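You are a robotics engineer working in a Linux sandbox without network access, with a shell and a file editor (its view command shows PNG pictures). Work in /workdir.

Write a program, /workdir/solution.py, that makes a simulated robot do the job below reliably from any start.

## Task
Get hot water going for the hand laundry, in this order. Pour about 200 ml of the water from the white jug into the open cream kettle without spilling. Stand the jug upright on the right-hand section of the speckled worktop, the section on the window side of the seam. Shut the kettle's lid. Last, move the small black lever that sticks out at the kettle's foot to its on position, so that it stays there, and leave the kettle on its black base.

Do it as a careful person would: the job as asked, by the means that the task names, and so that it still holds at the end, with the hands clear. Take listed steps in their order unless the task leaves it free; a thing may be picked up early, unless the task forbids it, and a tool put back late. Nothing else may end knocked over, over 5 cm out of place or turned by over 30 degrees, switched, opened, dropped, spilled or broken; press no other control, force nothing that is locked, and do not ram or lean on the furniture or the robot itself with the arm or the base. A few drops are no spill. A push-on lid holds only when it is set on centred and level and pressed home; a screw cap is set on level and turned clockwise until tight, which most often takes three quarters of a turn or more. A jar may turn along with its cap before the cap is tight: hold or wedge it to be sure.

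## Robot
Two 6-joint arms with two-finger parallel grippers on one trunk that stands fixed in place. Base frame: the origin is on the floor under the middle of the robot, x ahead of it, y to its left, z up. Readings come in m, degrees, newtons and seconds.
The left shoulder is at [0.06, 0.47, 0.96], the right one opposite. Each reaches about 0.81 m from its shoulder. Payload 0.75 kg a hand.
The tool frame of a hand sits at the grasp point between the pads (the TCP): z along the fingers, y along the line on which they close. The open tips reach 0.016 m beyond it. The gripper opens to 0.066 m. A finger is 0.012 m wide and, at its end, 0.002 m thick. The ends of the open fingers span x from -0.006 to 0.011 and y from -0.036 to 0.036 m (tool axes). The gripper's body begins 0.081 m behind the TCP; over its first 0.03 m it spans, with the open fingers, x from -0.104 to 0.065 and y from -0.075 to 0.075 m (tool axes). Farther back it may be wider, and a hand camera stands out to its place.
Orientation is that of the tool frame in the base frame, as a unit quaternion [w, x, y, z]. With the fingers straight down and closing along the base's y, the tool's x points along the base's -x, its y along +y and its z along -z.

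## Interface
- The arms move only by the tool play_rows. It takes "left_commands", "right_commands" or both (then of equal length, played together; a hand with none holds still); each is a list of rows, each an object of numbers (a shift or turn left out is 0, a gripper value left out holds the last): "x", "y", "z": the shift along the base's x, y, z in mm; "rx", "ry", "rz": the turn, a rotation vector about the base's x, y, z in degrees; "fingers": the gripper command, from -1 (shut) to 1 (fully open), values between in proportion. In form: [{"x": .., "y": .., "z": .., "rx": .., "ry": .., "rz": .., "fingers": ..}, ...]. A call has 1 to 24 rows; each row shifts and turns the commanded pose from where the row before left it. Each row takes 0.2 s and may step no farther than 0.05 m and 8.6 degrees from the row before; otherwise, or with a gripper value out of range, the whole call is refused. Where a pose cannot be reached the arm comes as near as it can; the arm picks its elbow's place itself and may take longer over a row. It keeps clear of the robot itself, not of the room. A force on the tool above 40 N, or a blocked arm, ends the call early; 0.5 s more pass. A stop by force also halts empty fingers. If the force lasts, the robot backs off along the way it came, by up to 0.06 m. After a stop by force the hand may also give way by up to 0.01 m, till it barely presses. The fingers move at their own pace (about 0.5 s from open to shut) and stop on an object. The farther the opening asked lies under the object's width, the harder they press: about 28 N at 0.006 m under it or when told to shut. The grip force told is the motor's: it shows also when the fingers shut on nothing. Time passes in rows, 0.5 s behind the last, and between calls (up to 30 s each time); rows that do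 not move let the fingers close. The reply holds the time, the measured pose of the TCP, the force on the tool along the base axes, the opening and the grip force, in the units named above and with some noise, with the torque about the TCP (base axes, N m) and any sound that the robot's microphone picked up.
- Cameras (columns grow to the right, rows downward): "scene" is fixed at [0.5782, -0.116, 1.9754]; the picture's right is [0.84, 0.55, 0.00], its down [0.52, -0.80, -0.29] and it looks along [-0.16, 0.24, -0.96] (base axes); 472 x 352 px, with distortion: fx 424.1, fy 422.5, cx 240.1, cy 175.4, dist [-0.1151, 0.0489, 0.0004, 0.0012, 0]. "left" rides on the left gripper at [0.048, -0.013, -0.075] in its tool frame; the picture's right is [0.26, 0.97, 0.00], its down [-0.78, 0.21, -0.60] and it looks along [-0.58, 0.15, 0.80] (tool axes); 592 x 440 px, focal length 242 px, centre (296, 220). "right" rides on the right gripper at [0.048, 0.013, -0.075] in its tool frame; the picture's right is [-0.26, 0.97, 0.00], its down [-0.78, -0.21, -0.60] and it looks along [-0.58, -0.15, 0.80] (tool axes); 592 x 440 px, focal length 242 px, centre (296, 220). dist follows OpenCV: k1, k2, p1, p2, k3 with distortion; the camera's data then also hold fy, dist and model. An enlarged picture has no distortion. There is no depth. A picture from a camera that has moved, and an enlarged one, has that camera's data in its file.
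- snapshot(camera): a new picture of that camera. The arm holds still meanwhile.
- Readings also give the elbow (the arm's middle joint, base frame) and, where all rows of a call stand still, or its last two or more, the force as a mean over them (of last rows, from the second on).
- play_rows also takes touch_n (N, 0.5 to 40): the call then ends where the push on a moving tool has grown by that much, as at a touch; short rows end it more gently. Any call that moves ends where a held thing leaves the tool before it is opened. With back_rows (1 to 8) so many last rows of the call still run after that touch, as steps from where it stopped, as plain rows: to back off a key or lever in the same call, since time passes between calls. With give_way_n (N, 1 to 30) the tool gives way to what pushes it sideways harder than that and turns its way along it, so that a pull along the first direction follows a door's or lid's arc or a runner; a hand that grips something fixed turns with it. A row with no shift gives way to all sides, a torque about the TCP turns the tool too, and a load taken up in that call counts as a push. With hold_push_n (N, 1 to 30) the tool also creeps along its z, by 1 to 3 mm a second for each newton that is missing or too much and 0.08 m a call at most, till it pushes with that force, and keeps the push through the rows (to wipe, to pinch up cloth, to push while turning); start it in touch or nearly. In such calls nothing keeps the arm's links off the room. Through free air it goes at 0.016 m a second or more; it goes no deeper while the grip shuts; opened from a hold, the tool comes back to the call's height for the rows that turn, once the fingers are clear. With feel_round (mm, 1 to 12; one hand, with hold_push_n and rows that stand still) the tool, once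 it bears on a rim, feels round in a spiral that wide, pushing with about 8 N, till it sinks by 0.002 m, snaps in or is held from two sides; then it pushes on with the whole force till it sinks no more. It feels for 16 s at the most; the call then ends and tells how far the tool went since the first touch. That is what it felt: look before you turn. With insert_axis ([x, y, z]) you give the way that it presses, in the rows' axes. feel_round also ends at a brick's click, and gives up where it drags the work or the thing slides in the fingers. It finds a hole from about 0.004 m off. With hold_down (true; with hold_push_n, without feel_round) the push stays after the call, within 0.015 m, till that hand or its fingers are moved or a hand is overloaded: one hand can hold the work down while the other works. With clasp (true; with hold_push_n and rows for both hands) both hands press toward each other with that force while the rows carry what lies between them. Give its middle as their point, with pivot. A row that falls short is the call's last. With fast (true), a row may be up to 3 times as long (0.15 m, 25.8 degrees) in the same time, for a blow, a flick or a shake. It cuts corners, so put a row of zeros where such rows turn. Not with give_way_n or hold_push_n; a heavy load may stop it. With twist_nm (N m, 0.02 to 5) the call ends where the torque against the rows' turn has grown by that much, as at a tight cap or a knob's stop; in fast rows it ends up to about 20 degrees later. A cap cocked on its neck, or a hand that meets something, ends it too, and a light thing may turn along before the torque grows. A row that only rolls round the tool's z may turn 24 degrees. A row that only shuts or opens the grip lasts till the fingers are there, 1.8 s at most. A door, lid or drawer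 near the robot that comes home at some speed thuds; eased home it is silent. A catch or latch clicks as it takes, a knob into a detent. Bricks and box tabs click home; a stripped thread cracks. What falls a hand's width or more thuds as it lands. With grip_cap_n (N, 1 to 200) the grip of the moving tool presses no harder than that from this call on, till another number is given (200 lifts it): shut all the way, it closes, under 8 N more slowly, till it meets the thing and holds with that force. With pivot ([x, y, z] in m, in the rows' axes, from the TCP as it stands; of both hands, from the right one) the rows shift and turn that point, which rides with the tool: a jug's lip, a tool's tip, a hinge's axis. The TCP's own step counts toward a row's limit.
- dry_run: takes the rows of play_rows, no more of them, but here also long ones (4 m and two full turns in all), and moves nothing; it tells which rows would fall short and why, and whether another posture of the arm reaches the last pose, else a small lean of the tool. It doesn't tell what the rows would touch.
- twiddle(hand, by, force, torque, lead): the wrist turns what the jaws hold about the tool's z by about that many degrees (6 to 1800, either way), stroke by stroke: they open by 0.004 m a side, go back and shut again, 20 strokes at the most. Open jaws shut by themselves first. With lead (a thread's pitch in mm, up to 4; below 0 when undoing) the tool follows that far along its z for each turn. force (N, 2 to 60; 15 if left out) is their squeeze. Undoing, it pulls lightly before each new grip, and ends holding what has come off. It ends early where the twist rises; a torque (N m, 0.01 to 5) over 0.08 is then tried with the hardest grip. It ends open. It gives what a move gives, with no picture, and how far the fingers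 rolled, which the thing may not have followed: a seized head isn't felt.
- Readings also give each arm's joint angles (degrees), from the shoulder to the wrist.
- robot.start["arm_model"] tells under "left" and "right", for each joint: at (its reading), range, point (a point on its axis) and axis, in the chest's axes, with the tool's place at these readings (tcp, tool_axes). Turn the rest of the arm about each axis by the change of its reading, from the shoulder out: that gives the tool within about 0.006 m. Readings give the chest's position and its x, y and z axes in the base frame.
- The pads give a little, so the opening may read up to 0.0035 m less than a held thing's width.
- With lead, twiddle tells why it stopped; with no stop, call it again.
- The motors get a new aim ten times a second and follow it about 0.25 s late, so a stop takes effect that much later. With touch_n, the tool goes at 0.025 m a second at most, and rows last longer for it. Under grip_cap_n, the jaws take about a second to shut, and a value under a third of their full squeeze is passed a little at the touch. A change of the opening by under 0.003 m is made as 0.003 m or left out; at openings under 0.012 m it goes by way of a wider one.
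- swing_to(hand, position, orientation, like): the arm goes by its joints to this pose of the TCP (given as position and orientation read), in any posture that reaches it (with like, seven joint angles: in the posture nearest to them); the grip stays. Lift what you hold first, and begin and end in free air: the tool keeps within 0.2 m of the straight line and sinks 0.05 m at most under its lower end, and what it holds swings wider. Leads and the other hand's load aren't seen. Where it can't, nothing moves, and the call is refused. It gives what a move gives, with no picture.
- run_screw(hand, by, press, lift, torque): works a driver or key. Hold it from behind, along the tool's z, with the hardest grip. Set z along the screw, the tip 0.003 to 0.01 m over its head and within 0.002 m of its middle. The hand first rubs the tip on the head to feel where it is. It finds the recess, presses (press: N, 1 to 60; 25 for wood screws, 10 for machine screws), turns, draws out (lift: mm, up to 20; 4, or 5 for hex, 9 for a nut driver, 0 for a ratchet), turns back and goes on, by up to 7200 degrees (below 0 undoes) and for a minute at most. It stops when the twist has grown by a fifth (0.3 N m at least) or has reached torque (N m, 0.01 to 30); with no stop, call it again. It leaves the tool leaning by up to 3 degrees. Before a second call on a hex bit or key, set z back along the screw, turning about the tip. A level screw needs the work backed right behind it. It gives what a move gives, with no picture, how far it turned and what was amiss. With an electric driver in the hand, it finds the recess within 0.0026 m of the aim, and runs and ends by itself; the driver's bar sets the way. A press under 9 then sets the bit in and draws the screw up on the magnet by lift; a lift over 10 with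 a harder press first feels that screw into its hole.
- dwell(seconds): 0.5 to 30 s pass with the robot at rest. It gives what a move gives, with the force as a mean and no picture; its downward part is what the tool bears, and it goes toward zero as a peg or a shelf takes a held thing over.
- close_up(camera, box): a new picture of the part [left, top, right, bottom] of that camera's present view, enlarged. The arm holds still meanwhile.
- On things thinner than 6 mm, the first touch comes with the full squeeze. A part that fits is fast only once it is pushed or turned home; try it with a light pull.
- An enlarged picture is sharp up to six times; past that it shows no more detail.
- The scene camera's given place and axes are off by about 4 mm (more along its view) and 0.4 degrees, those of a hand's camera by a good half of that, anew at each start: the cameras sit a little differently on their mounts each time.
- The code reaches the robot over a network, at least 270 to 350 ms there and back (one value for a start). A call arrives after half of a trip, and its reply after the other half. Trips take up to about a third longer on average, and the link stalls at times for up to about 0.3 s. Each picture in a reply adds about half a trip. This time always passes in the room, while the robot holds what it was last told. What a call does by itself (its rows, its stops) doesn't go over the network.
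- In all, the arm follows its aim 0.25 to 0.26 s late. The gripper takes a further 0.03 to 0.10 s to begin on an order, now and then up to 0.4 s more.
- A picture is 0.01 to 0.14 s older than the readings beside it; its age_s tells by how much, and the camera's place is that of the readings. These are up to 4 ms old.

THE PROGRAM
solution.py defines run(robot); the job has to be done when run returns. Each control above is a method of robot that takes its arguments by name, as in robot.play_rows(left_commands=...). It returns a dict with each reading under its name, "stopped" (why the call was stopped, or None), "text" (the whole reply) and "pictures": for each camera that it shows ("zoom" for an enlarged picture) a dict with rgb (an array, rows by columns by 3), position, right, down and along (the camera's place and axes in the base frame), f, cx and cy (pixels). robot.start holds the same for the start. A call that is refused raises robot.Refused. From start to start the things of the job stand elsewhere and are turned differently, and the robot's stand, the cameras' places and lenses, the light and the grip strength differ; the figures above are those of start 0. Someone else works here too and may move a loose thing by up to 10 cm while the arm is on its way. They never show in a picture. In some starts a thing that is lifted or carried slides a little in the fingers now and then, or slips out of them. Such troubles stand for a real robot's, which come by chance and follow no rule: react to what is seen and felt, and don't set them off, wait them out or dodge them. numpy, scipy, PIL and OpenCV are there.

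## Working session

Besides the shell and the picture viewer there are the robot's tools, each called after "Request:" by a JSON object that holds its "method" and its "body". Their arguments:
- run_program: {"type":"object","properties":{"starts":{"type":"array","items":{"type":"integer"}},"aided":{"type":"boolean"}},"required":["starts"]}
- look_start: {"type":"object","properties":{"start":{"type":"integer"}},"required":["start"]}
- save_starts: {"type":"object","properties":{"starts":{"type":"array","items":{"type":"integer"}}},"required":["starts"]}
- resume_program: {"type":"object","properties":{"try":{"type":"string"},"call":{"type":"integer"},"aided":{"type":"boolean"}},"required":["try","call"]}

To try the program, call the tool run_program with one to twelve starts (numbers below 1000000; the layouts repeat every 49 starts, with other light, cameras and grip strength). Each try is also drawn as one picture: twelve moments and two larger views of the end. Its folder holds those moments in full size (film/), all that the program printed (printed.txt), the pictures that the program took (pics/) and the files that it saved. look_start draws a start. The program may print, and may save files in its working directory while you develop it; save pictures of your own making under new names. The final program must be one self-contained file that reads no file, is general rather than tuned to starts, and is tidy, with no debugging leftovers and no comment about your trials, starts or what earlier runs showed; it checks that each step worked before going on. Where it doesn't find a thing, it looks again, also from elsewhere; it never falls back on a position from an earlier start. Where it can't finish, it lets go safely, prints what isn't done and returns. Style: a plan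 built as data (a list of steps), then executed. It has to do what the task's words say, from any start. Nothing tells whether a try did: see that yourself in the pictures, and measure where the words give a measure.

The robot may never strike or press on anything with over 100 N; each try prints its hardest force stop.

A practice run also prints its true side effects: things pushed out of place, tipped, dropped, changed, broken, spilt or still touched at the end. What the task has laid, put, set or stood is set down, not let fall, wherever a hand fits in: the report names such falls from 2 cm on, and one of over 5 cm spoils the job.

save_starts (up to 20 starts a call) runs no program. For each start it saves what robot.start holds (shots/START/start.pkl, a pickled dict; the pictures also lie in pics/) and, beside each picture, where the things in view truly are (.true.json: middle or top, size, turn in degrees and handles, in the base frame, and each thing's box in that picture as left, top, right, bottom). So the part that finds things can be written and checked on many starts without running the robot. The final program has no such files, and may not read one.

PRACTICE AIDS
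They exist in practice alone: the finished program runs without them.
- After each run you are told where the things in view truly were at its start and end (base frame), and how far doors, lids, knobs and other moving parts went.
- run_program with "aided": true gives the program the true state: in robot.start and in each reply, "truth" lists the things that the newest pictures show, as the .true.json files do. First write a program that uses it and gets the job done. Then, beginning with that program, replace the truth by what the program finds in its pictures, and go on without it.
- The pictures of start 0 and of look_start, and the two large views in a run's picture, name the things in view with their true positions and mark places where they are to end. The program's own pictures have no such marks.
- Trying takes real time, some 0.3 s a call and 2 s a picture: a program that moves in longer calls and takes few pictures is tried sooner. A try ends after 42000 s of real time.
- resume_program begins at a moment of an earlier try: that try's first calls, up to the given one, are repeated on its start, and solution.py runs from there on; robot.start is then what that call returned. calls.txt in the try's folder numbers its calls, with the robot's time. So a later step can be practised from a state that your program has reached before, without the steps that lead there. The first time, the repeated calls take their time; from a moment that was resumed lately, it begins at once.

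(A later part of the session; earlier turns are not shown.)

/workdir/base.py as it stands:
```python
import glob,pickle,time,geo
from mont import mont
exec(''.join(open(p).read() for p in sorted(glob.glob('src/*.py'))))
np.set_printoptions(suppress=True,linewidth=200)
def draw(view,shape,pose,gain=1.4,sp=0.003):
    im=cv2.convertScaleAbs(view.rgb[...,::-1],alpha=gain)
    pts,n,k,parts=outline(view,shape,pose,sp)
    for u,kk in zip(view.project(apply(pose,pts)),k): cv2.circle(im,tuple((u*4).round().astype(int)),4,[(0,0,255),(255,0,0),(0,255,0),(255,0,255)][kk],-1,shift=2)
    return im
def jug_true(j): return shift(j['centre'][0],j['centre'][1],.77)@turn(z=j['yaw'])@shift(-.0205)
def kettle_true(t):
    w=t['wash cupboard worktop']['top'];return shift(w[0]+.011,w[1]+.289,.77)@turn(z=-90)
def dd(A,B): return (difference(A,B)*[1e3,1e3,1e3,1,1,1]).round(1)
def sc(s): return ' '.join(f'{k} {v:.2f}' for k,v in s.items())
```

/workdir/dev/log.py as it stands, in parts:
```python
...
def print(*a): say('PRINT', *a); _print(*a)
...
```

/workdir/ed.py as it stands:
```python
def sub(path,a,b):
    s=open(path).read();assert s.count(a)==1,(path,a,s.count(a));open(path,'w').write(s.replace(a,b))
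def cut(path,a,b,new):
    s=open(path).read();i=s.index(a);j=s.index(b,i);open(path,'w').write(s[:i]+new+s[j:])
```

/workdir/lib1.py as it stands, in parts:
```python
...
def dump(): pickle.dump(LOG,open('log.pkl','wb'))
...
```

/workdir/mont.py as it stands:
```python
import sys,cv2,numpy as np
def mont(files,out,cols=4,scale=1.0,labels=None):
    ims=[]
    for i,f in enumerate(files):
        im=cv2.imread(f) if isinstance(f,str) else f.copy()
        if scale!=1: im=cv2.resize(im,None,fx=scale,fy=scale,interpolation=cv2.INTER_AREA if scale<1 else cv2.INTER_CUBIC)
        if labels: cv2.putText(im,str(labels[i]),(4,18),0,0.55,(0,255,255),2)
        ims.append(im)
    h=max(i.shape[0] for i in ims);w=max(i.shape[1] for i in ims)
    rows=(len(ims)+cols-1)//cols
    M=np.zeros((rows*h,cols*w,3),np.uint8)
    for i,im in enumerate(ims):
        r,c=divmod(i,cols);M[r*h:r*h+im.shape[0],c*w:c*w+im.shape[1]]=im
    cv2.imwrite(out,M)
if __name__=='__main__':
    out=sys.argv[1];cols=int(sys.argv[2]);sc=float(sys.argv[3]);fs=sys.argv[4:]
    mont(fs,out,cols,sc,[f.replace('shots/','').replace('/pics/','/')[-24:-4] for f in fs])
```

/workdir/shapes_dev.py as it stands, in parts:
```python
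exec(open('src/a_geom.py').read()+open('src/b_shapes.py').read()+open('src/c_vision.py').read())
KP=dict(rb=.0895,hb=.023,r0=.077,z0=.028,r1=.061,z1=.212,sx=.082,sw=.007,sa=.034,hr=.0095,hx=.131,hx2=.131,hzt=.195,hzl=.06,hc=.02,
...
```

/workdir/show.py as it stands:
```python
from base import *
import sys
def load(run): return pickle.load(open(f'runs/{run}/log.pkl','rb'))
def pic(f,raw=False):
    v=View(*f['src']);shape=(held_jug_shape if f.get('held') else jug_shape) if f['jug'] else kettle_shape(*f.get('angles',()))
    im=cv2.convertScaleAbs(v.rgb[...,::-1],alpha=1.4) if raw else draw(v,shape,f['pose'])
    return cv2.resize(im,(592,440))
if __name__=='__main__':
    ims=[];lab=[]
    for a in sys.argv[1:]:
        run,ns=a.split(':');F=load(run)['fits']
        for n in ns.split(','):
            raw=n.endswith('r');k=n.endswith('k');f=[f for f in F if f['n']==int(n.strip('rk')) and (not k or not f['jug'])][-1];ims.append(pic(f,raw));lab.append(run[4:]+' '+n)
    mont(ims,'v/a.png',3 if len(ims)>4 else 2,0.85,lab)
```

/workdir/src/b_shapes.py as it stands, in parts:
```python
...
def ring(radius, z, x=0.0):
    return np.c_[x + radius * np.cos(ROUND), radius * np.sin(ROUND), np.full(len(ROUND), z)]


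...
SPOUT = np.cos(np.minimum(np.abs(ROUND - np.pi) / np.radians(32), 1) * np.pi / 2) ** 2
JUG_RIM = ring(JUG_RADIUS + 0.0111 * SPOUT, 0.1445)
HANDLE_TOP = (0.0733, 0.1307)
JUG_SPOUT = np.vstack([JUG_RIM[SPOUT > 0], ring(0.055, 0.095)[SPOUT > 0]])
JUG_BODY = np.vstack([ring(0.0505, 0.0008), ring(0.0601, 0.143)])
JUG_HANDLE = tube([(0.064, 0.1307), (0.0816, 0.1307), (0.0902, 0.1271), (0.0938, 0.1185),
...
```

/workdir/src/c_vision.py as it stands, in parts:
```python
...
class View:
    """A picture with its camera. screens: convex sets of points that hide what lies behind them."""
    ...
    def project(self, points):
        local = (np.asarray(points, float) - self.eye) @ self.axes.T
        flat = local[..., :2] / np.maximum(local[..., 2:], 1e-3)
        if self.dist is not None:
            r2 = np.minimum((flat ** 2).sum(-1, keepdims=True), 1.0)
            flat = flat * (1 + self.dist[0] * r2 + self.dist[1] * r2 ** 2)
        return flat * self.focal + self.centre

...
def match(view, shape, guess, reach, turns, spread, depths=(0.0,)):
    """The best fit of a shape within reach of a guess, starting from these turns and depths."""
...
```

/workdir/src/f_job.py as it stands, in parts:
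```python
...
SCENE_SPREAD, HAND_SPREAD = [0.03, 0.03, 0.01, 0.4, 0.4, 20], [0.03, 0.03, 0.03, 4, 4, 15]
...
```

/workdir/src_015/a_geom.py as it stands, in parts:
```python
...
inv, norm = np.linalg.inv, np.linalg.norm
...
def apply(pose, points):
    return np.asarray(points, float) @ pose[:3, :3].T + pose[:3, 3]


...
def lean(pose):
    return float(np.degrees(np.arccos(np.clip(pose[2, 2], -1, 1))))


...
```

Request:
{"method": "run_program", "body": {"starts": [1,3,4,6,15,21,25,26], "aided": true}}

```text
start 1: the program ran to its end; ended at 290 s after 139 calls; force stops 0; side effects: none; picture: runs/018_start1/film.png
truly, at the start (base frame, m): white jug middle [0.551, -0.036, 0.843], turned -41.0 degrees; kettle middle [0.57, 0.196, 0.884], turned -90.0 degrees; wash cupboard worktop top [0.559, -0.062, 0.77], turned -90.0 degrees; kettle lid middle [0.571, 0.174, 1.042], turned to 81.8 degrees (shut 0.0, open 82.0); kettle switch middle [0.473, 0.172, 0.808], turned to 0.0 degrees (shut 0.0, open 14.0)
truly, at the end (base frame, m): white jug middle [0.432, -0.043, 0.843], turned 104.0 degrees; kettle middle [0.57, 0.196, 0.884], turned -90.0 degrees; wash cupboard worktop top [0.559, -0.062, 0.77], turned -90.0 degrees; kettle lid middle [0.571, 0.224, 0.985], turned to -0.0 degrees (shut 0.0, open 82.0); kettle switch middle [0.475, 0.173, 0.799], turned to 14.0 degrees (shut 0.0, open 14.0); bar of soap middle [0.398, 0.745, 0.824], turned -90.0 degrees
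truly, parts that move: kettle lid turns from 0 (shut) to 82 (open) degrees: 81.8 at the start, -0 to 81.8 on the way, -0 at the end; kettle switch turns from 0 (shut) to 14 (open) degrees: 0 at the start, 0 to 14 on the way, 14 at the end; wash cupboard drawer slides from 0 (shut) to 415 (open) mm: 0 at the start, 0 to 0 on the way, 0 at the end; shower gel bottle flip lid turns from 0 (shut) to 150 (open) degrees: -0 at the start, -0 to -0 on the way, -0 at the end; top drawer unit drawer slides from 0 (shut) to 415 (open) mm: 0 at the start, 0 to 0 on the way, 0 at the end; shampoo bottle flip lid turns from 0 (shut) to 150 (open) degrees: -0 at the start, -0 to -0 on the way, -0 at the end; spray bottle trigger turns from 0 (shut) to 20 (open) degrees: -0 at the start, -0 to -0 on the way, -0 at the end
Done: 200 ml poured, jug stood down, lid shut, kettle on.
ml 285 85

start 3: the program ran to its end; ended at 324 s after 154 calls; force stops 0; side effects: none; picture: runs/018_start3/film.png
truly, at the start (base frame, m): white jug middle [0.453, -0.024, 0.843], turned 143.0 degrees; kettle middle [0.57, 0.196, 0.884], turned -90.0 degrees; wash cupboard worktop top [0.559, -0.062, 0.77], turned -90.0 degrees; kettle lid middle [0.571, 0.174, 1.042], turned to 81.8 degrees (shut 0.0, open 82.0); kettle switch middle [0.473, 0.172, 0.808], turned to 0.0 degrees (shut 0.0, open 14.0)
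truly, at the end (base frame, m): white jug middle [0.433, -0.039, 0.843], turned 105.0 degrees; kettle middle [0.57, 0.196, 0.884], turned -90.0 degrees; wash cupboard worktop top [0.559, -0.062, 0.77], turned -90.0 degrees; kettle lid middle [0.571, 0.224, 0.985], turned to -0.0 degrees (shut 0.0, open 82.0); kettle switch middle [0.475, 0.173, 0.799], turned to 14.0 degrees (shut 0.0, open 14.0); bar of soap middle [0.398, 0.745, 0.824], turned -90.0 degrees
truly, parts that move: kettle lid turns from 0 (shut) to 82 (open) degrees: 81.8 at the start, -0 to 81.8 on the way, -0 at the end; kettle switch turns from 0 (shut) to 14 (open) degrees: 0 at the start, 0 to 14 on the way, 14 at the end; wash cupboard drawer slides from 0 (shut) to 415 (open) mm: 0 at the start, 0 to 0 on the way, 0 at the end; shower gel bottle flip lid turns from 0 (shut) to 150 (open) degrees: -0 at the start, -0 to -0 on the way, -0 at the end; shampoo bottle flip lid turns from 0 (shut) to 150 (open) degrees: -0 at the start, -0 to -0 on the way, -0 at the end; spray bottle trigger turns from 0 (shut) to 20 (open) degrees: -0 at the start, -0 to -0 on the way, -0 at the end; top drawer unit drawer slides from 0 (shut) to 415 (open) mm: 0 at the start, 0 to 0 on the way, 0 at the end
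Could not take the jug by its handle: the jug is not where it was
Done: 204 ml poured, jug stood down, lid shut, kettle on.
ml 249 46

start 4: the program ran to its end; ended at 273 s after 135 calls; force stops 0; side effects: none; picture: runs/018_start4/film.png
truly, at the start (base frame, m): white jug middle [0.537, -0.06, 0.843], turned -2.0 degrees; kettle middle [0.57, 0.196, 0.884], turned -90.0 degrees; wash cupboard worktop top [0.559, -0.062, 0.77], turned -90.0 degrees; kettle lid middle [0.571, 0.174, 1.042], turned to 81.8 degrees (shut 0.0, open 82.0); kettle switch middle [0.473, 0.172, 0.808], turned to 0.0 degrees (shut 0.0, open 14.0)
truly, at the end (base frame, m): white jug middle [0.435, -0.046, 0.843], turned 104.0 degrees; kettle middle [0.57, 0.196, 0.884], turned -90.0 degrees; wash cupboard worktop top [0.559, -0.062, 0.77], turned -90.0 degrees; kettle lid middle [0.571, 0.224, 0.985], turned to -0.0 degrees (shut 0.0, open 82.0); kettle switch middle [0.475, 0.173, 0.799], turned to 14.0 degrees (shut 0.0, open 14.0); bar of soap middle [0.398, 0.745, 0.824], turned -90.0 degrees
truly, parts that move: kettle lid turns from 0 (shut) to 82 (open) degrees: 81.8 at the start, 0 to 81.8 on the way, -0 at the end; kettle switch turns from 0 (shut) to 14 (open) degrees: 0 at the start, 0 to 14 on the way, 14 at the end; shampoo bottle flip lid turns from 0 (shut) to 150 (open) degrees: -0 at the start, -0 to -0 on the way, -0 at the end; shower gel bottle flip lid turns from 0 (shut) to 150 (open) degrees: -0 at the start, -0 to -0 on the way, -0 at the end; wash cupboard drawer slides from 0 (shut) to 415 (open) mm: 0 at the start, 0 to 0 on the way, 0 at the end; spray bottle trigger turns from 0 (shut) to 20 (open) degrees: -0 at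 the start, -0 to -0 on the way, -0 at the end; top drawer unit drawer slides from 0 (shut) to 415 (open) mm: 0 at the start, 0 to 0 on the way, 0 at the end
Done: 191 ml poured, jug stood down, lid shut, kettle on.
ml 257 66

start 6: the program ran to its end; ended at 299 s after 148 calls; force stops 0; side effects: none; picture: runs/018_start6/film.png
truly, at the start (base frame, m): white jug middle [0.337, -0.04, 0.843], turned 166.0 degrees; kettle middle [0.52, 0.246, 0.884], turned -90.0 degrees; wash cupboard worktop top [0.509, -0.012, 0.77], turned -90.0 degrees; kettle lid middle [0.521, 0.224, 1.042], turned to 81.8 degrees (shut 0.0, open 82.0); kettle switch middle [0.423, 0.222, 0.808], turned to 0.0 degrees (shut 0.0, open 14.0); body butter jar middle [0.69, 0.28, 1.395], turned -90.0 degrees; nail brush middle [0.69, 0.195, 1.387], turned -10.0 degrees
truly, at the end (base frame, m): white jug middle [0.42, 0.009, 0.843], turned 103.0 degrees; kettle middle [0.52, 0.246, 0.884], turned -90.0 degrees; wash cupboard worktop top [0.509, -0.012, 0.77], turned -90.0 degrees; kettle lid middle [0.521, 0.274, 0.985], turned to -0.0 degrees (shut 0.0, open 82.0); kettle switch middle [0.424, 0.222, 0.799], turned to 14.0 degrees (shut 0.0, open 14.0); spray bottle trigger middle [0.677, 0.524, 0.995], turned to -0.0 degrees (shut 0.0, open 20.0)
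truly, parts that move: kettle lid turns from 0 (shut) to 82 (open) degrees: 81.8 at the start, -0 to 81.8 on the way, -0 at the end; kettle switch turns from 0 (shut) to 14 (open) degrees: 0 at the start, 0 to 14 on the way, 14 at the end; spray bottle trigger turns from 0 (shut) to 20 (open) degrees: -0 at the start, -0 to -0 on the way, -0 at the end; shampoo bottle flip lid turns from 0 (shut) to 150 (open) degrees: -0 at the start, -0 to -0 on the way, -0 at the end; wash cupboard drawer slides from 0 (shut) to 415 (open) mm: 0 at the start, 0 to 0 on the way, 0 at the end; top drawer unit drawer slides from 0 (shut) to 415 (open) mm: 0 at the start, 0 to 0 on the way, 0 at the end
Done: 209 ml poured, jug stood down, lid shut, kettle on.
ml 283 74

start 15: the program ran to its end; ended at 498 s after 237 calls; force stops 0; side effects: none; picture: runs/018_start15/film.png
truly, at the start (base frame, m): white jug middle [0.604, -0.015, 0.843], turned -87.0 degrees; kettle middle [0.57, 0.196, 0.884], turned -90.0 degrees; wash cupboard worktop top [0.559, -0.062, 0.77], turned -90.0 degrees; kettle lid middle [0.571, 0.174, 1.042], turned to 81.8 degrees (shut 0.0, open 82.0); kettle switch middle [0.473, 0.172, 0.808], turned to 0.0 degrees (shut 0.0, open 14.0)
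truly, at the end (base frame, m): white jug middle [0.435, -0.032, 0.843], turned 105.0 degrees; kettle middle [0.57, 0.196, 0.884], turned -90.0 degrees; wash cupboard worktop top [0.559, -0.062, 0.77], turned -90.0 degrees; kettle lid middle [0.571, 0.224, 0.985], turned to -0.0 degrees (shut 0.0, open 82.0); kettle switch middle [0.475, 0.172, 0.799], turned to 14.0 degrees (shut 0.0, open 14.0); bar of soap middle [0.398, 0.745, 0.824], turned -90.0 degrees
truly, parts that move: kettle lid turns from 0 (shut) to 82 (open) degrees: 81.8 at the start, -0 to 81.8 on the way, -0 at the end; kettle switch turns from 0 (shut) to 14 (open) degrees: 0 at the start, 0 to 14 on the way, 14 at the end; shampoo bottle flip lid turns from 0 (shut) to 150 (open) degrees: -0 at the start, -0 to -0 on the way, -0 at the end; wash cupboard drawer slides from 0 (shut) to 415 (open) mm: 0 at the start, 0 to 0 on the way, 0 at the end; shower gel bottle flip lid turns from 0 (shut) to 150 (open) degrees: -0 at the start, -0 to -0 on the way, -0 at the end; top drawer unit drawer slides from 0 (shut) to 415 (open) mm: 0 at the start, 0 to 0 on the way, 0 at the end; spray bottle trigger turns from 0 (shut) to 20 (open) degrees: -0 at the start, -0 to -0 on the way, -0 at the end
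Could not take the jug by its handle: the fingers did not close on the jug as they should
Could not take the jug by its handle: the fingers did not close on the jug as they should
Could not take the jug by its handle: the jug is not where it was
Done: 204 ml poured, jug stood down, lid shut, kettle on.
ml 295 91

start 21: the program ran to its end; ended at 281 s after 138 calls; force stops 0; side effects: none; picture: runs/018_start21/film.png
truly, at the start (base frame, m): white jug middle [0.354, 0.068, 0.843], turned 163.0 degrees; kettle middle [0.57, 0.196, 0.884], turned -90.0 degrees; wash cupboard worktop top [0.559, -0.062, 0.77], turned -90.0 degrees; kettle lid middle [0.571, 0.174, 1.042], turned to 81.8 degrees (shut 0.0, open 82.0); kettle switch middle [0.473, 0.172, 0.808], turned to 0.0 degrees (shut 0.0, open 14.0)
truly, at the end (base frame, m): white jug middle [0.436, -0.035, 0.843], turned 104.0 degrees; kettle middle [0.57, 0.196, 0.884], turned -90.0 degrees; wash cupboard worktop top [0.559, -0.062, 0.77], turned -90.0 degrees; kettle lid middle [0.571, 0.224, 0.985], turned to -0.0 degrees (shut 0.0, open 82.0); kettle switch middle [0.475, 0.172, 0.799], turned to 14.0 degrees (shut 0.0, open 14.0); bar of soap middle [0.398, 0.745, 0.824], turned -90.0 degrees
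truly, parts that move: kettle lid turns from 0 (shut) to 82 (open) degrees: 81.8 at the start, -0 to 81.8 on the way, -0 at the end; kettle switch turns from 0 (shut) to 14 (open) degrees: 0 at the start, 0 to 14 on the way, 14 at the end; wash cupboard drawer slides from 0 (shut) to 415 (open) mm: 0 at the start, 0 to 0 on the way, 0 at the end; top drawer unit drawer slides from 0 (shut) to 415 (open) mm: 0 at the start, 0 to 0 on the way, 0 at the end; shower gel bottle flip lid turns from 0 (shut) to 150 (open) degrees: -0 at the start, -0 to -0 on the way, -0 at the end; spray bottle trigger turns from 0 (shut) to 20 (open) degrees: -0 at the start, -0 to -0 on the way, -0 at the end
Done: 190 ml poured, jug stood down, lid shut, kettle on.
ml 262 72

start 25: the program ran to its end; ended at 350 s after 176 calls; force stops 0; side effects: none; picture: runs/018_start25/film.png
truly, at the start (base frame, m): white jug middle [0.521, 0.031, 0.843], turned -25.0 degrees; kettle middle [0.52, 0.246, 0.884], turned -90.0 degrees; wash cupboard worktop top [0.509, -0.012, 0.77], turned -90.0 degrees; kettle lid middle [0.521, 0.224, 1.042], turned to 81.8 degrees (shut 0.0, open 82.0); kettle switch middle [0.423, 0.222, 0.808], turned to 0.0 degrees (shut 0.0, open 14.0)
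truly, at the end (base frame, m): white jug middle [0.425, 0.008, 0.843], turned 104.0 degrees; kettle middle [0.52, 0.246, 0.884], turned -90.0 degrees; wash cupboard worktop top [0.509, -0.012, 0.77], turned -90.0 degrees; kettle lid middle [0.521, 0.274, 0.985], turned to -0.0 degrees (shut 0.0, open 82.0); kettle switch middle [0.424, 0.223, 0.799], turned to 14.0 degrees (shut 0.0, open 14.0); spray bottle trigger middle [0.677, 0.524, 0.995], turned to -0.0 degrees (shut 0.0, open 20.0)
truly, parts that move: kettle lid turns from 0 (shut) to 82 (open) degrees: 81.8 at the start, -0 to 81.8 on the way, -0 at the end; kettle switch turns from 0 (shut) to 14 (open) degrees: 0 at the start, 0 to 14 on the way, 14 at the end; spray bottle trigger turns from 0 (shut) to 20 (open) degrees: -0 at the start, -0 to -0 on the way, -0 at the end; shower gel bottle flip lid turns from 0 (shut) to 150 (open) degrees: -0 at the start, -0 to -0 on the way, -0 at the end; shampoo bottle flip lid turns from 0 (shut) to 150 (open) degrees: -0 at the start, -0 to -0 on the way, -0 at the end; wash cupboard drawer slides from 0 (shut) to 415 (open) mm: 0 at the start, 0 to 0 on the way, 0 at the end; top drawer unit drawer slides from 0 (shut) to 415 (open) mm: 0 at the start, 0 to 0 on the way, 0 at the end
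Done: 198 ml poured, jug stood down, lid shut, kettle on.
ml 275 77

start 26: the program ran to its end; ended at 269 s after 133 calls; force stops 0; side effects: none; picture: runs/018_start26/film.png
truly, at the start (base frame, m): white jug middle [0.549, -0.039, 0.843], turned -144.0 degrees; kettle middle [0.57, 0.196, 0.884], turned -90.0 degrees; wash cupboard worktop top [0.559, -0.062, 0.77], turned -90.0 degrees; kettle lid middle [0.571, 0.174, 1.042], turned to 81.8 degrees (shut 0.0, open 82.0); kettle switch middle [0.473, 0.172, 0.808], turned to 0.0 degrees (shut 0.0, open 14.0)
truly, at the end (base frame, m): white jug middle [0.435, -0.048, 0.843], turned 105.0 degrees; kettle middle [0.57, 0.196, 0.884], turned -90.0 degrees; wash cupboard worktop top [0.559, -0.062, 0.77], turned -90.0 degrees; kettle lid middle [0.571, 0.224, 0.985], turned to -0.0 degrees (shut 0.0, open 82.0); kettle switch middle [0.475, 0.172, 0.799], turned to 14.0 degrees (shut 0.0, open 14.0); bar of soap middle [0.398, 0.745, 0.824], turned -90.0 degrees
truly, parts that move: kettle lid turns from 0 (shut) to 82 (open) degrees: 81.8 at the start, -0 to 81.8 on the way, -0 at the end; kettle switch turns from 0 (shut) to 14 (open) degrees: 0 at the start, 0 to 14 on the way, 14 at the end; shampoo bottle flip lid turns from 0 (shut) to 150 (open) degrees: -0 at the start, -0 to -0 on the way, -0 at the end; shower gel bottle flip lid turns from 0 (shut) to 150 (open) degrees: -0 at the start, -0 to -0 on the way, -0 at the end; wash cupboard drawer slides from 0 (shut) to 415 (open) mm: 0 at the start, 0 to 0 on the way, 0 at the end; spray bottle trigger turns from 0 (shut) to 20 (open) degrees: -0 at the start, -0 to -0 on the way, -0 at the end; top drawer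 unit drawer slides from 0 (shut) to 415 (open) mm: 0 at the start, 0 to 0 on the way, 0 at the end; second drawer unit drawer slides from 0 (shut) to 415 (open) mm: 0 at the start, 0 to 0 on the way, 0 at the end
Done: 203 ml poured, jug stood down, lid shut, kettle on.
ml 278 75
```

```bash
cd /workdir; grep -E 'TEXT|PRINT|let go|seized|match jug close_in|stroke|found' runs/018_start15/dev.txt | cut -c1-210; echo; grep -E 'TEXT|PRINT|let go|seized|match jug close_in|stroke|found' runs/018_start3/dev.txt | cut -c1-210; python gauge.py 018_start{1,3,4,6,15,21,25,26}
```

```text
4 found kettle [0.57 0.23 0.77] -90 true False
6 found jug [0.604 0.007 0.77 ] -87 true [ 0.6  1.1 -0.5  0.   0.   0.3]
7 stroke right side -127 pitch 45 angle -70
9   match jug close_in [ 1.1 -4.6 -2.8 -1.  -0.7 -0.2] all 0.90 body 0.94 handle 0.93 rim 0.86
16 seized r p [556.  38. 896.] lag [ 1.5  0.4 10.4  1.  -1.   0. ] F [-4. -3.  9.] w 0.0069 ([0.599, -0.018, 0.846], -101.0, 6, [0.766, 0.927])
33 let go ([0.424, -0.069, 0.843], -153.0, 0, [0.77, 0.915])
36 found jug [ 0.442 -0.059  0.77 ] -153 true [-0.7  0.9 -0.5  0.   0.  -0.4]
36 stroke right side 134 pitch 55 angle -102
38   match jug close_in [ 0.2 -8.4 -3.7 -2.  -0.   0.3] all 0.99 body 1.00 rim 0.99
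43 seized r p [496. -79. 893.] lag [-2.7 -2.4 -6.6 -0.1  0.6  0.4] F [-10.  -8.   3.] w 0.0056 ([0.426, -0.076, 0.843], -148.0, 0, [0.77, 0.917])
61 let go ([0.425, -0.042, 0.843], 111.0, 0, [0.77, 0.915])
64 found jug [ 0.432 -0.059  0.77 ] 111 true [-0.6  2.  -0.5  0.   0.  -0.5]
74   match jug close_in [-14.3 -21.6  14.7   1.9  -1.4  -2.7] all 0.66 body 0.85 handle 0.79
76   match jug close_in [-0.2  2.5 -7.2 -2.1 -0.3 13.7] all 0.69 body 0.83 handle 0.69
89 let go ([0.425, -0.041, 0.843], 110.0, 0, [0.77, 0.915])
89 PRINT Could not take the jug by its handle: the fingers did not close on the jug as they should
93 found jug [ 0.432 -0.059  0.77 ] 110 true [ 0.   1.3 -0.5  0.   0.   0.3]
103   match jug close_in [-13.7 -21.4  10.9   2.4  -1.2 -19.7] all 0.61 body 1.00 handle 0.47
105   match jug close_in [ 2.3 -9.5 -2.6 -0.7 -1.   6.1] all 0.76 body 0.90 handle 0.66
116 let go ([0.437, -0.049, 0.843], 104.0, 0, [0.77, 0.915])
116 PRINT Could not take the jug by its handle: the fingers did not close on the jug as they should
120 found jug [ 0.441 -0.068  0.77 ] 103 true [-0.7  1.2 -0.5  0.   0.  -1.1]
130   match jug close_in [-15.4 -12.4   9.5   0.9   0.4  -2.7] all 0.42 body 0.41 handle 0.42
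131 PRINT Could not take the jug by its handle: the jug is not where it was
135 found jug [ 0.441 -0.068  0.77 ] 103 true [-0.7  1.2 -0.5  0.   0.  -1.1]
145   match jug close_in [-15.8 -22.8  11.9   1.6  -1.4  -3.4] all 0.61 body 0.93 handle 0.68
147   match jug close_in [ 2.5  3.  -2.4  0.6 -0.6  0.2] all 0.80 body 0.98 handle 0.67
151 seized l p [414. -21. 910.] lag [-3.9  2.4 -4.6  0.   1.3 -0.7] F [-5. 14.  6.] w 0.0085 ([0.437, -0.049, 0.844], 104.0, 1, [0.77, 0.918])
194 let go ([0.435, -0.032, 0.843], 105.0, 0, [0.77, 0.915])
198 found jug [ 0.44 -0.05  0.77] 105 true [-0.6  1.3 -0.5  0.   0.   0. ]
218    TEXT None ['heard: click']
232    TEXT None ['heard: click']
237 PRINT Done: 204 ml poured, jug stood down, lid shut, kettle on.

4 found kettle [0.571 0.227 0.77 ] -90 true False
6 found jug [ 0.469 -0.036  0.77 ] 143 true [-0.1  0.4 -0.5  0.   0.  -0.2]
7 stroke left side -64 pitch 55 angle -38
10   match jug close_in [-0.5 -9.2  4.3 -0.4 -0.8 -0.5] all 0.97 body 1.00 handle 0.88 rim 0.97
16 seized l p [481.  12. 900.] lag [-4.6  4.4 -4.6  0.1  0.4 -0.5] F [-13.  18.   1.] w 0.0058 ([0.453, -0.026, 0.843], 143.0, 1, [0.769, 0.917])
34 let go ([0.433, -0.048, 0.843], 110.0, 0, [0.77, 0.915])
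38 found jug [ 0.441 -0.067  0.77 ] 110 true [ 0.7  0.6 -0.5  0.   0.   0.1]
48   match jug close_in [-7.  -3.1  3.9  4.3  0.8  2.2] all 0.51 body 0.46 handle 0.54
49 PRINT Could not take the jug by its handle: the jug is not where it was
53 found jug [ 0.441 -0.067  0.77 ] 110 true [ 0.7  0.6 -0.5  0.   0.   0.1]
63   match jug close_in [ -7.  -12.2   0.5  -1.1  -0.4  -1.1] all 0.82 body 0.91 handle 0.77
65   match jug close_in [ 0.1  1.1 -0.3  0.1  0.1 -0.1] all 0.83 body 0.97 handle 0.73
71 seized l p [413.  -9. 902.] lag [-2.8  3.4  0.6 -0.6  0.7 -0.7] F [ 0. -3.  3.] w 0.0082 ([0.433, -0.048, 0.843], 109.0, 0, [0.77, 0.915])
114 let go ([0.433, -0.039, 0.843], 105.0, 0, [0.77, 0.915])
118 found jug [ 0.438 -0.059  0.77 ] 105 true [-0.3  0.1 -0.5  0.   0.  -0.2]
136    TEXT None ['heard: click']
149    TEXT None ['heard: click']
154 PRINT Done: 204 ml poured, jug stood down, lid shut, kettle on.
018_start1 [(np.float64(33.9), np.float64(-21.1), 658), (np.float64(33.9), np.float64(-21.3), 654)]
018_start3 [(np.float64(34.0), np.float64(-22.6), 635), (np.float64(33.6), np.float64(-22.4), 636)]
018_start4 [(np.float64(24.0), np.float64(-23.9), 613), (np.float64(33.6), np.float64(-22.4), 638)]Traceback (most recent call last):
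  File "/workdir/gauge.py", line 23, in <module>
    print(r,gauge(r,ims));lab+=[r[4:]]*2
            ~~~~~^^^^^^^
  File "/workdir/gauge.py", line 12, in gauge
    m=(g[...,1]-g[...,0])[100:180].mean(0)+g[100:180].mean((0,2))*0.3;inner=np.where(g[100:180].mean((0,2))<0.5*g[100:180,:5].mean())[0];lo=inner.min()
                                                                                                                                            ~~~~~~~~~^^
    return umr_minimum(a, axis, None, out, keepdims, initial, where)
ValueError: zero-size array to reduction operation minimum which has no identity
```

```bash
cd /workdir && for s in 1 4 6 21 25 26; do echo == $s; grep -E 'PRINT|seized|match jug close_in' runs/018_start$s/dev.txt | cut -c1-170; done
```

```text
== 1
9   match jug close_in [ 0.7  8.7  7.1 -0.2 -2.3 -4. ] all 0.83 body 0.93 rim 0.83
15 seized r p [505. -64. 900.] lag [-3.4  0.1 -5.8 -1.2  0.2 -0. ] F [-6. -7.  1.] w 0.0044 ([0.553, -0.033, 0.845], -39.0, 3, [0.769, 0.922])
48   match jug close_in [-5.2  5.1 -1.1  1.5 -0.4  1. ] all 0.80 body 0.95 handle 0.69
50   match jug close_in [-0.2 -0.1  0.   0.1  0.   0. ] all 0.80 body 0.98 handle 0.68
55 seized l p [466.  14. 900.] lag [-4.5  3.8 -2.1 -0.1  1.6 -0.4] F [-6.  9.  7.] w 0.0085 ([0.453, -0.035, 0.843], 76.0, 0, [0.77, 0.916])
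139 PRINT Done: 200 ml poured, jug stood down, lid shut, kettle on.
== 4
9   match jug close_in [ 3.4  8.9  5.2 -0.2 -1.6  0.1] all 0.98 body 1.00 rim 0.97
14 seized r p [ 505. -109.  901.] lag [-4.8 -1.2 -5.8 -0.8  0.5  0.3] F [-14. -14.   0.] w 0.0042 ([0.536, -0.061, 0.843], -1.0, 1, [0.77, 0.917])
47   match jug close_in [16.4  5.8  8.4 -0.2 -1.4  1.1] all 0.81 body 0.87 handle 0.75
49   match jug close_in [ 1.9 -3.6  0.4 -1.1 -0.9 -0.9] all 0.87 body 1.00 handle 0.81
54 seized l p [452.  13. 906.] lag [-3.2  4.6 -2.   0.1  1.4 -0.6] F [-7. 14.  7.] w 0.0069 ([0.442, -0.039, 0.843], 95.0, 0, [0.77, 0.916])
135 PRINT Done: 191 ml poured, jug stood down, lid shut, kettle on.
== 6
10   match jug close_in [ 4.4 14.2 -5.1  1.2  0.7  2.4] all 0.98 body 0.97 handle 1.00 rim 0.98
16 seized l p [331. -86. 892.] lag [-3.6  3.3 -5.4  0.   0.4  0. ] F [-4.  6.  3.] w 0.006 ([0.336, -0.042, 0.843], 166.0, 0, [0.77, 0.916])
54   match jug close_in [13.6  2.6  7.5 -1.5 -1.7  1.6] all 0.78 body 0.88 handle 0.69
56   match jug close_in [-1.6  0.7  4.6  0.3  0.4  0.1] all 0.76 body 0.69 handle 0.80
64 seized l p [439.  60. 914.] lag [-2.3  3.  -8.7  1.5  1.3 -0.6] F [-2.  3.  1.] w 0.0072 ([0.435, 0.014, 0.848], 101.0, 5, [0.768, 0.929])
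148 PRINT Done: 209 ml poured, jug stood down, lid shut, kettle on.
== 21
9   match jug close_in [ 9.1  9.8  9.3  2.3 -1.4  1.5] all 0.99 body 1.00 handle 0.96 rim 1.00
14 seized l p [352. 118. 906.] lag [-3.8  0.1  0.9  0.5 -0.5 -0.6] F [-3.  5.  4.] w 0.0056 ([0.352, 0.069, 0.843], 162.0, 1, [0.769, 0.917])
44   match jug close_in [ 1.4 -2.  15.3  0.3 -2.5  0.4] all 0.81 body 1.00 handle 0.63
46   match jug close_in [-0.3  0.3  0.9 -0.  -0.1  0.3] all 0.80 body 0.85 handle 0.77
50 seized l p [420.   8. 912.] lag [-3.6  5.5 -4.3  0.9  1.6 -0.5] F [-7. 18.  5.] w 0.0104 ([0.444, -0.032, 0.844], 116.0, 1, [0.769, 0.919])
138 PRINT Done: 190 ml poured, jug stood down, lid shut, kettle on.
== 25
14   match jug close_in [-20.3   7.2   1.    1.8   0.6 -12.8] all 0.69 body 0.97 handle 0.56 rim 0.62
19 seized r p [498. -15. 894.] lag [-3.5 -0.1 -8.1 -1.1  0.2  0. ] F [-14. -22.   1.] w 0.0065 ([0.522, 0.027, 0.843], -27.0, 1, [0.77, 0.917])
43   match jug close_in [-2.7 -1.3 -1.5  0.6  0.5  2.4] all 0.93 body 0.96 handle 0.84 rim 0.97
48 seized l p [367.   9. 895.] lag [-4.1  5.5 -6.1  0.4  1.3  0. ] F [-11.  14.   1.] w 0.0045 ([0.436, 0.024, 0.843], 51.0, 1, [0.77, 0.916])
81   match jug close_in [-3.9 -8.9  7.9 -1.1  0.1 -0.5] all 0.72 body 0.95 handle 0.53
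83   match jug close_in [-0.8  1.4  2.3 -0.1  0.   0.7] all 0.76 body 0.76 handle 0.76
89 seized l p [430.  44. 906.] lag [-3.8  3.6 -3.6  0.2  1.1 -0.5] F [-5. 12.  6.] w 0.0077 ([0.436, 0.0, 0.846], 98.0, 3, [0.769, 0.922])
176 PRINT Done: 198 ml poured, jug stood down, lid shut, kettle on.
== 26
9   match jug close_in [ 11.6  -2.1 -10.1  -3.3  -2.8   1.5] all 0.95 body 1.00 handle 0.57 rim 0.94
14 seized r p [605. -64. 891.] lag [-4.1 -2.2 -7.7 -0.5  0.4  0.3] F [-27. -17.  -0.] w 0.0042 ([0.547, -0.046, 0.844], -137.0, 2, [0.769, 0.919])
44   match jug close_in [ 7.7 -0.9 -0.5 -1.5  0.  -0.3] all 0.80 body 0.89 handle 0.72
46   match jug close_in [-3.1  2.1  5.   0.3  1.   0.3] all 0.78 body 0.83 handle 0.74
54 seized l p [420.   6. 904.] lag [-3.2  2.8 -8.4  0.9  1.3 -0.8] F [ 1. -8.  0.] w 0.0083 ([0.44, -0.036, 0.847], 112.0, 4, [0.769, 0.924])
133 PRINT Done: 203 ml poured, jug stood down, lid shut, kettle on.
```

```bash
cd /workdir && python show.py 018_start15:74,76,103,105,130,145 018_start3:48,63 018_start25:14
```

```text
(no output)
```

View /workdir/v/a.png

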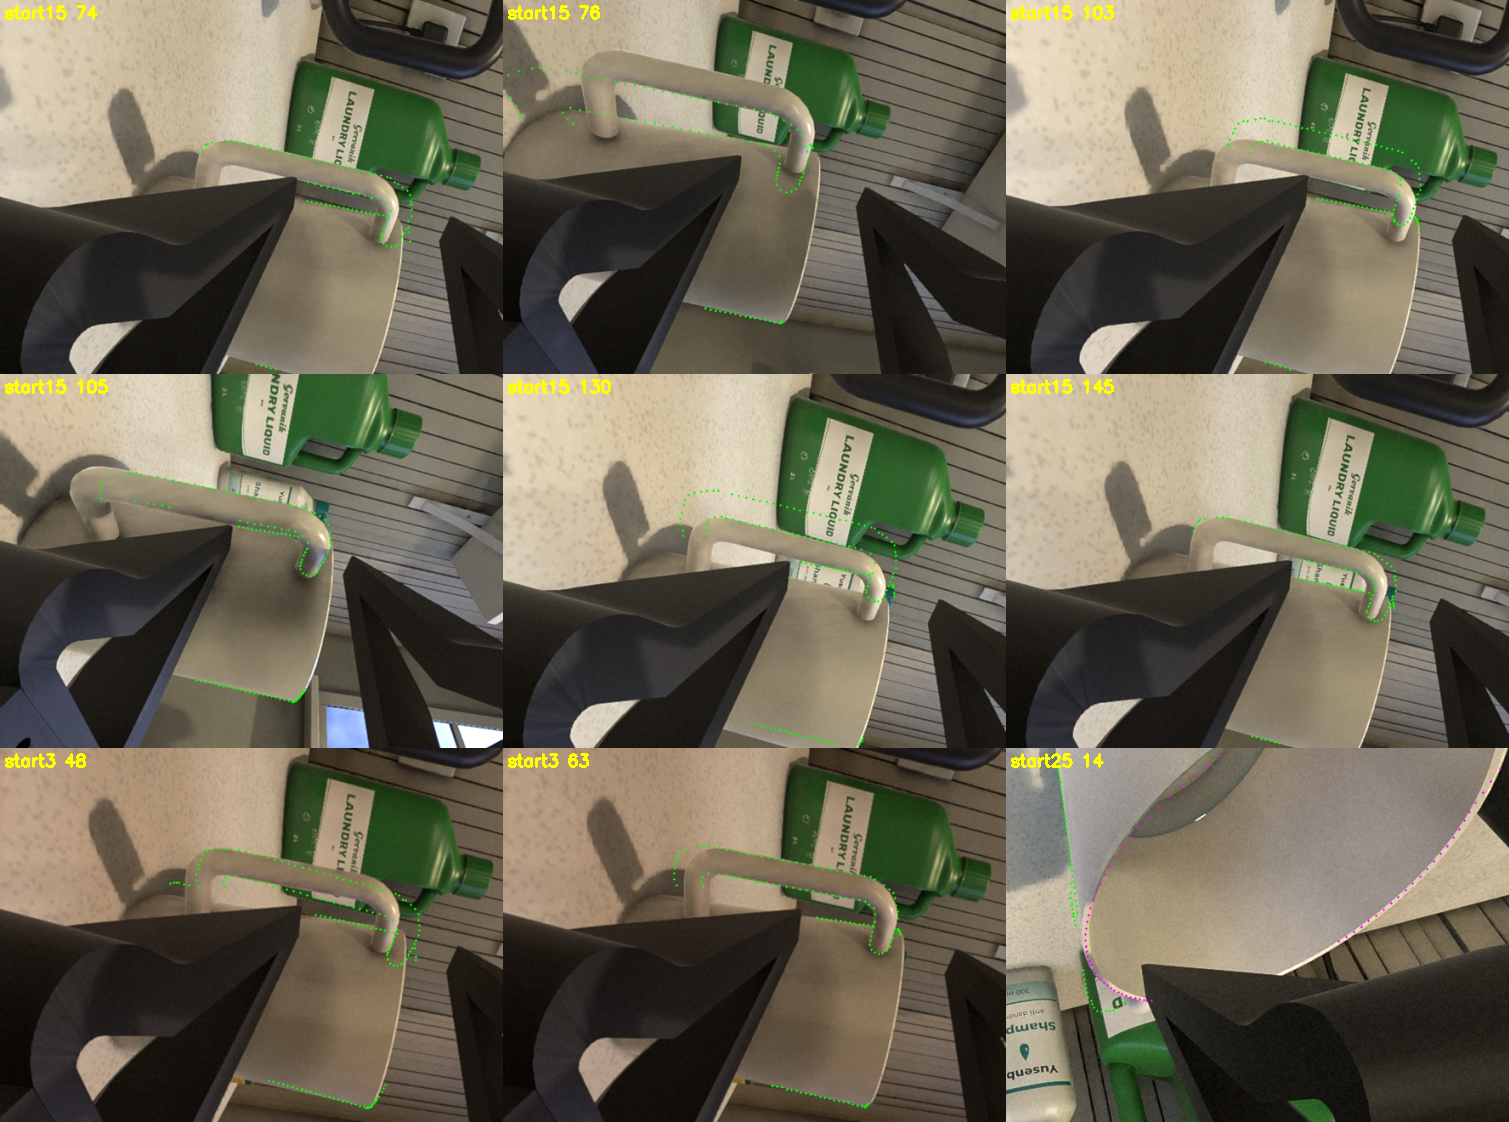

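```bash
cd /workdir && python - <<'EOF'
from show import *
ims=[]
for run,n in (('018_start15',145),('018_start15',147),('018_start3',65)):
    f=[f for f in load(run)['fits'] if f['n']==n][-1];v=View(*f['src'])
    im=draw(v,jug_shape,f['pose'],sp=0.002);im[...,0][v.free==0]//=3
    for u in v.project(apply(f['pose'],JUG_BODY)): cv2.circle(im,tuple(u.round().astype(int)),1,(0,0,255),-1)
    ims.append(im);print(apply(inv(f['pose']),v.eye))
mont(ims,'v/a.png',3,1)
EOF
```

```text
[0.1765728  0.12354775 0.1058946 ]
[0.15111535 0.09785856 0.11565514]
[0.1483124  0.09866446 0.11349194]
```

View /workdir/v/a.png

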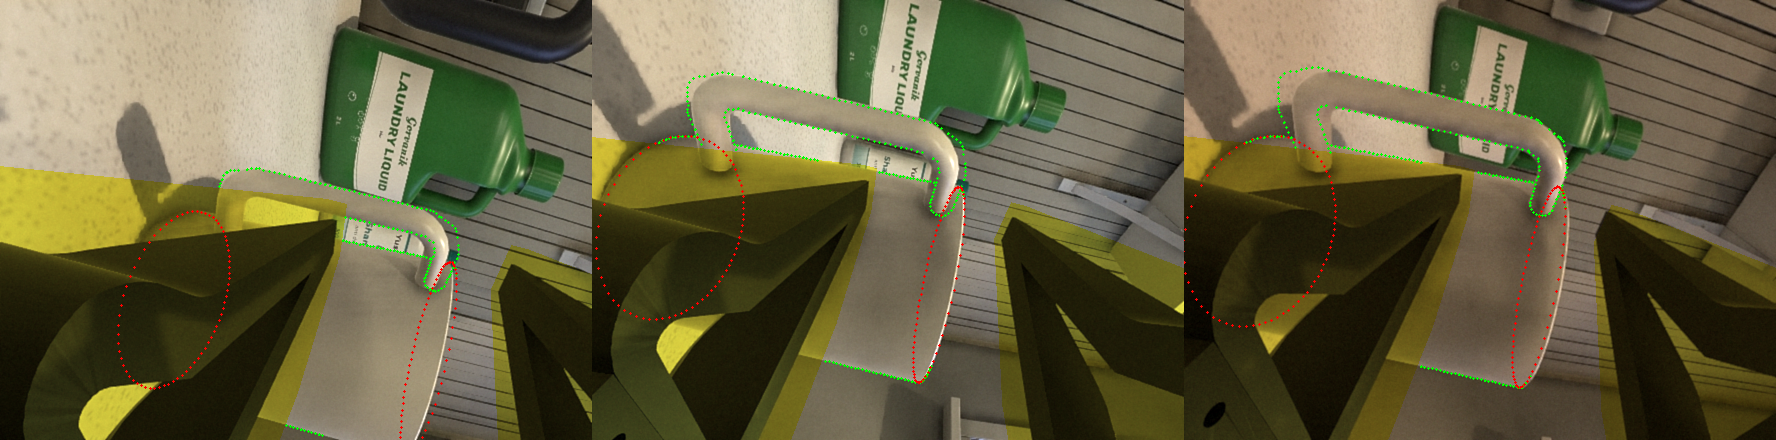

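```bash
cd /workdir && python - <<'EOF'
from ed import *
sub('src/b_shapes.py','np.vstack([JUG_RIM[SPOUT > 0], ring(0.055, 0.095)[SPOUT > 0]])','np.vstack([JUG_RIM[SPOUT > 0.01], ring(0.055, 0.095)[SPOUT > 0.01]])')
sub('src/b_shapes.py','ring(0.0601, 0.143)])','ring(0.0601, 0.1435), ring(0.0592, 0.1448)])')
EOF
cat > t22.py <<'EOF'
from show import *
import base,sys
V=[]
for s in (1,3,4,6,15,21,25,26):
    L=load(f'018_start{s}')
    for f in L['fits']:
        if f['jug'] and not f.get('held') and f['src'][1] and 'rim' not in f['shares'] and lean(f['guess'])<8:
            v=View(*f['src']);e=apply(inv(f['guess']),v.eye)
            if e[2]<0.14 and e[0]>0.1: V.append((s,f,v))
if __name__=='__main__':
    ims=[];P=[]
    for s,f,v in V:
        p,S=match(v,jug_shape,f['guess'],0.04,(-12,0,12),HAND_SPREAD,(-0.02,0,0.02));P.append(p)
        print(s,f['n'],dd(f['guess'],p),dd(f['pose'],p),sc(S));ims.append(draw(v,jug_shape,p))
    mont(ims[1:18:3],'v/a.png',3,1);pickle.dump(P,open('v/P.pkl','wb'))
EOF
python t22.py
```

```text
1 48 [-4.8  4.4 -2.3  1.2 -0.5  1. ] [ 0.4 -0.7 -1.1 -0.3 -0.2 -0. ] all 0.84 body 0.97 handle 0.71
1 50 [-0.5 -0.5 -1.2 -0.3  0.1  0.1] [-0.2 -0.4 -1.3 -0.4  0.1  0.1] all 0.89 body 1.00 handle 0.78
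3 48 [ -8.1 -12.    0.4  -1.    0.   -1.1] [-1.1 -8.8 -3.5 -5.4 -0.7 -3.3] all 0.87 body 1.00 handle 0.75
3 63 [ -8.  -12.    0.6  -1.    0.   -1.1] [-1.   0.2  0.2  0.1  0.5 -0. ] all 0.86 body 1.00 handle 0.74
3 65 [-0.8  1.2 -0.1  0.2  0.5 -0. ] [-0.9  0.1  0.2  0.   0.4  0. ] all 0.85 body 1.00 handle 0.71
4 47 [14.6  6.6  8.5 -0.1 -0.8  1.5] [-1.8  0.8  0.1  0.1  0.6  0.5] all 0.84 body 0.97 handle 0.68
4 49 [-0.2 -2.1 -0.7 -0.5  0.1 -0.5] [-2.1  1.5 -1.   0.6  1.   0.4] all 0.85 body 1.00 handle 0.73
6 54 [11.5  3.4  7.3 -1.3 -0.9  1.9] [-2.1  0.9 -0.2  0.2  0.8  0.4] all 0.84 body 0.93 handle 0.73
6 56 [-0.1 -1.6  0.8 -0.3  0.1 -0.8] [ 1.5 -2.3 -3.8 -0.6 -0.3 -0.9] all 0.85 body 1.00 handle 0.73
15 74 [-11.6 -24.   10.4   0.8  -2.6  -3.1] [ 2.7 -2.4 -4.3 -1.1 -1.1 -0.5] all 0.94 body 1.00 handle 0.88
15 76 [ 5.9  0.7 -4.7 -0.7 -1.7 -0.2] [  6.1  -1.8   2.5   1.6  -1.5 -13.9] all 0.83 body 0.93 handle 0.73
15 103 [-12.3 -23.9  10.5   0.7  -2.4  -3.1] [ 1.4 -2.5 -0.4 -2.1 -1.2 16.5] all 0.92 body 1.00 handle 0.85
15 105 [ 0.5 -0.9 -4.6 -0.9 -1.2 11.9] [-1.8  8.6 -2.  -0.2 -0.2  5.8] all 0.87 body 1.00 handle 0.76
15 130 [-16.6 -15.4   7.3  -0.1  -1.5   5.4] [-1.2 -3.  -2.2 -1.1 -2.   8.1] all 0.64 body 0.58 handle 0.69
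15 145 [-13.7 -24.6   9.3   0.6  -2.6  -3.4] [ 2.1 -1.7 -2.6 -1.  -1.1 -0. ] all 0.88 body 1.00 handle 0.77
15 147 [ 3.2  2.1 -3.5 -0.2 -1.1  0.4] [ 0.7 -0.9 -1.1 -0.8 -0.5  0.2] all 0.84 body 1.00 handle 0.66
21 44 [ 2.6 -2.4 14.4  0.  -3.1  0.4] [ 1.2 -0.5 -0.9 -0.3 -0.6  0. ] all 0.87 body 1.00 handle 0.70
21 46 [ 5.3 -1.1 -2.7 -0.3 -2.1 -0.5] [ 5.6 -1.3 -3.6 -0.3 -2.  -0.8] all 0.89 body 0.98 handle 0.81
25 81 [-3.  -9.7  6.8 -1.7 -0.4 -0.3] [ 0.9 -0.9 -1.1 -0.6 -0.5  0.2] all 0.82 body 0.97 handle 0.63
25 83 [ 0.7 -0.4 -2.  -0.6 -0.4  0.3] [ 1.5 -1.8 -4.3 -0.5 -0.5 -0.4] all 0.83 body 1.00 handle 0.68
26 44 [ 6.9 -0.7  0.1 -1.5  0.4 -0.3] [-0.8  0.2  0.6  0.   0.4  0. ] all 0.85 body 1.00 handle 0.68
26 46 [-0.4  0.8  0.2 -0.1  0.  -0. ] [ 2.7 -1.3 -4.8 -0.3 -1.  -0.3] all 0.88 body 1.00 handle 0.74
```

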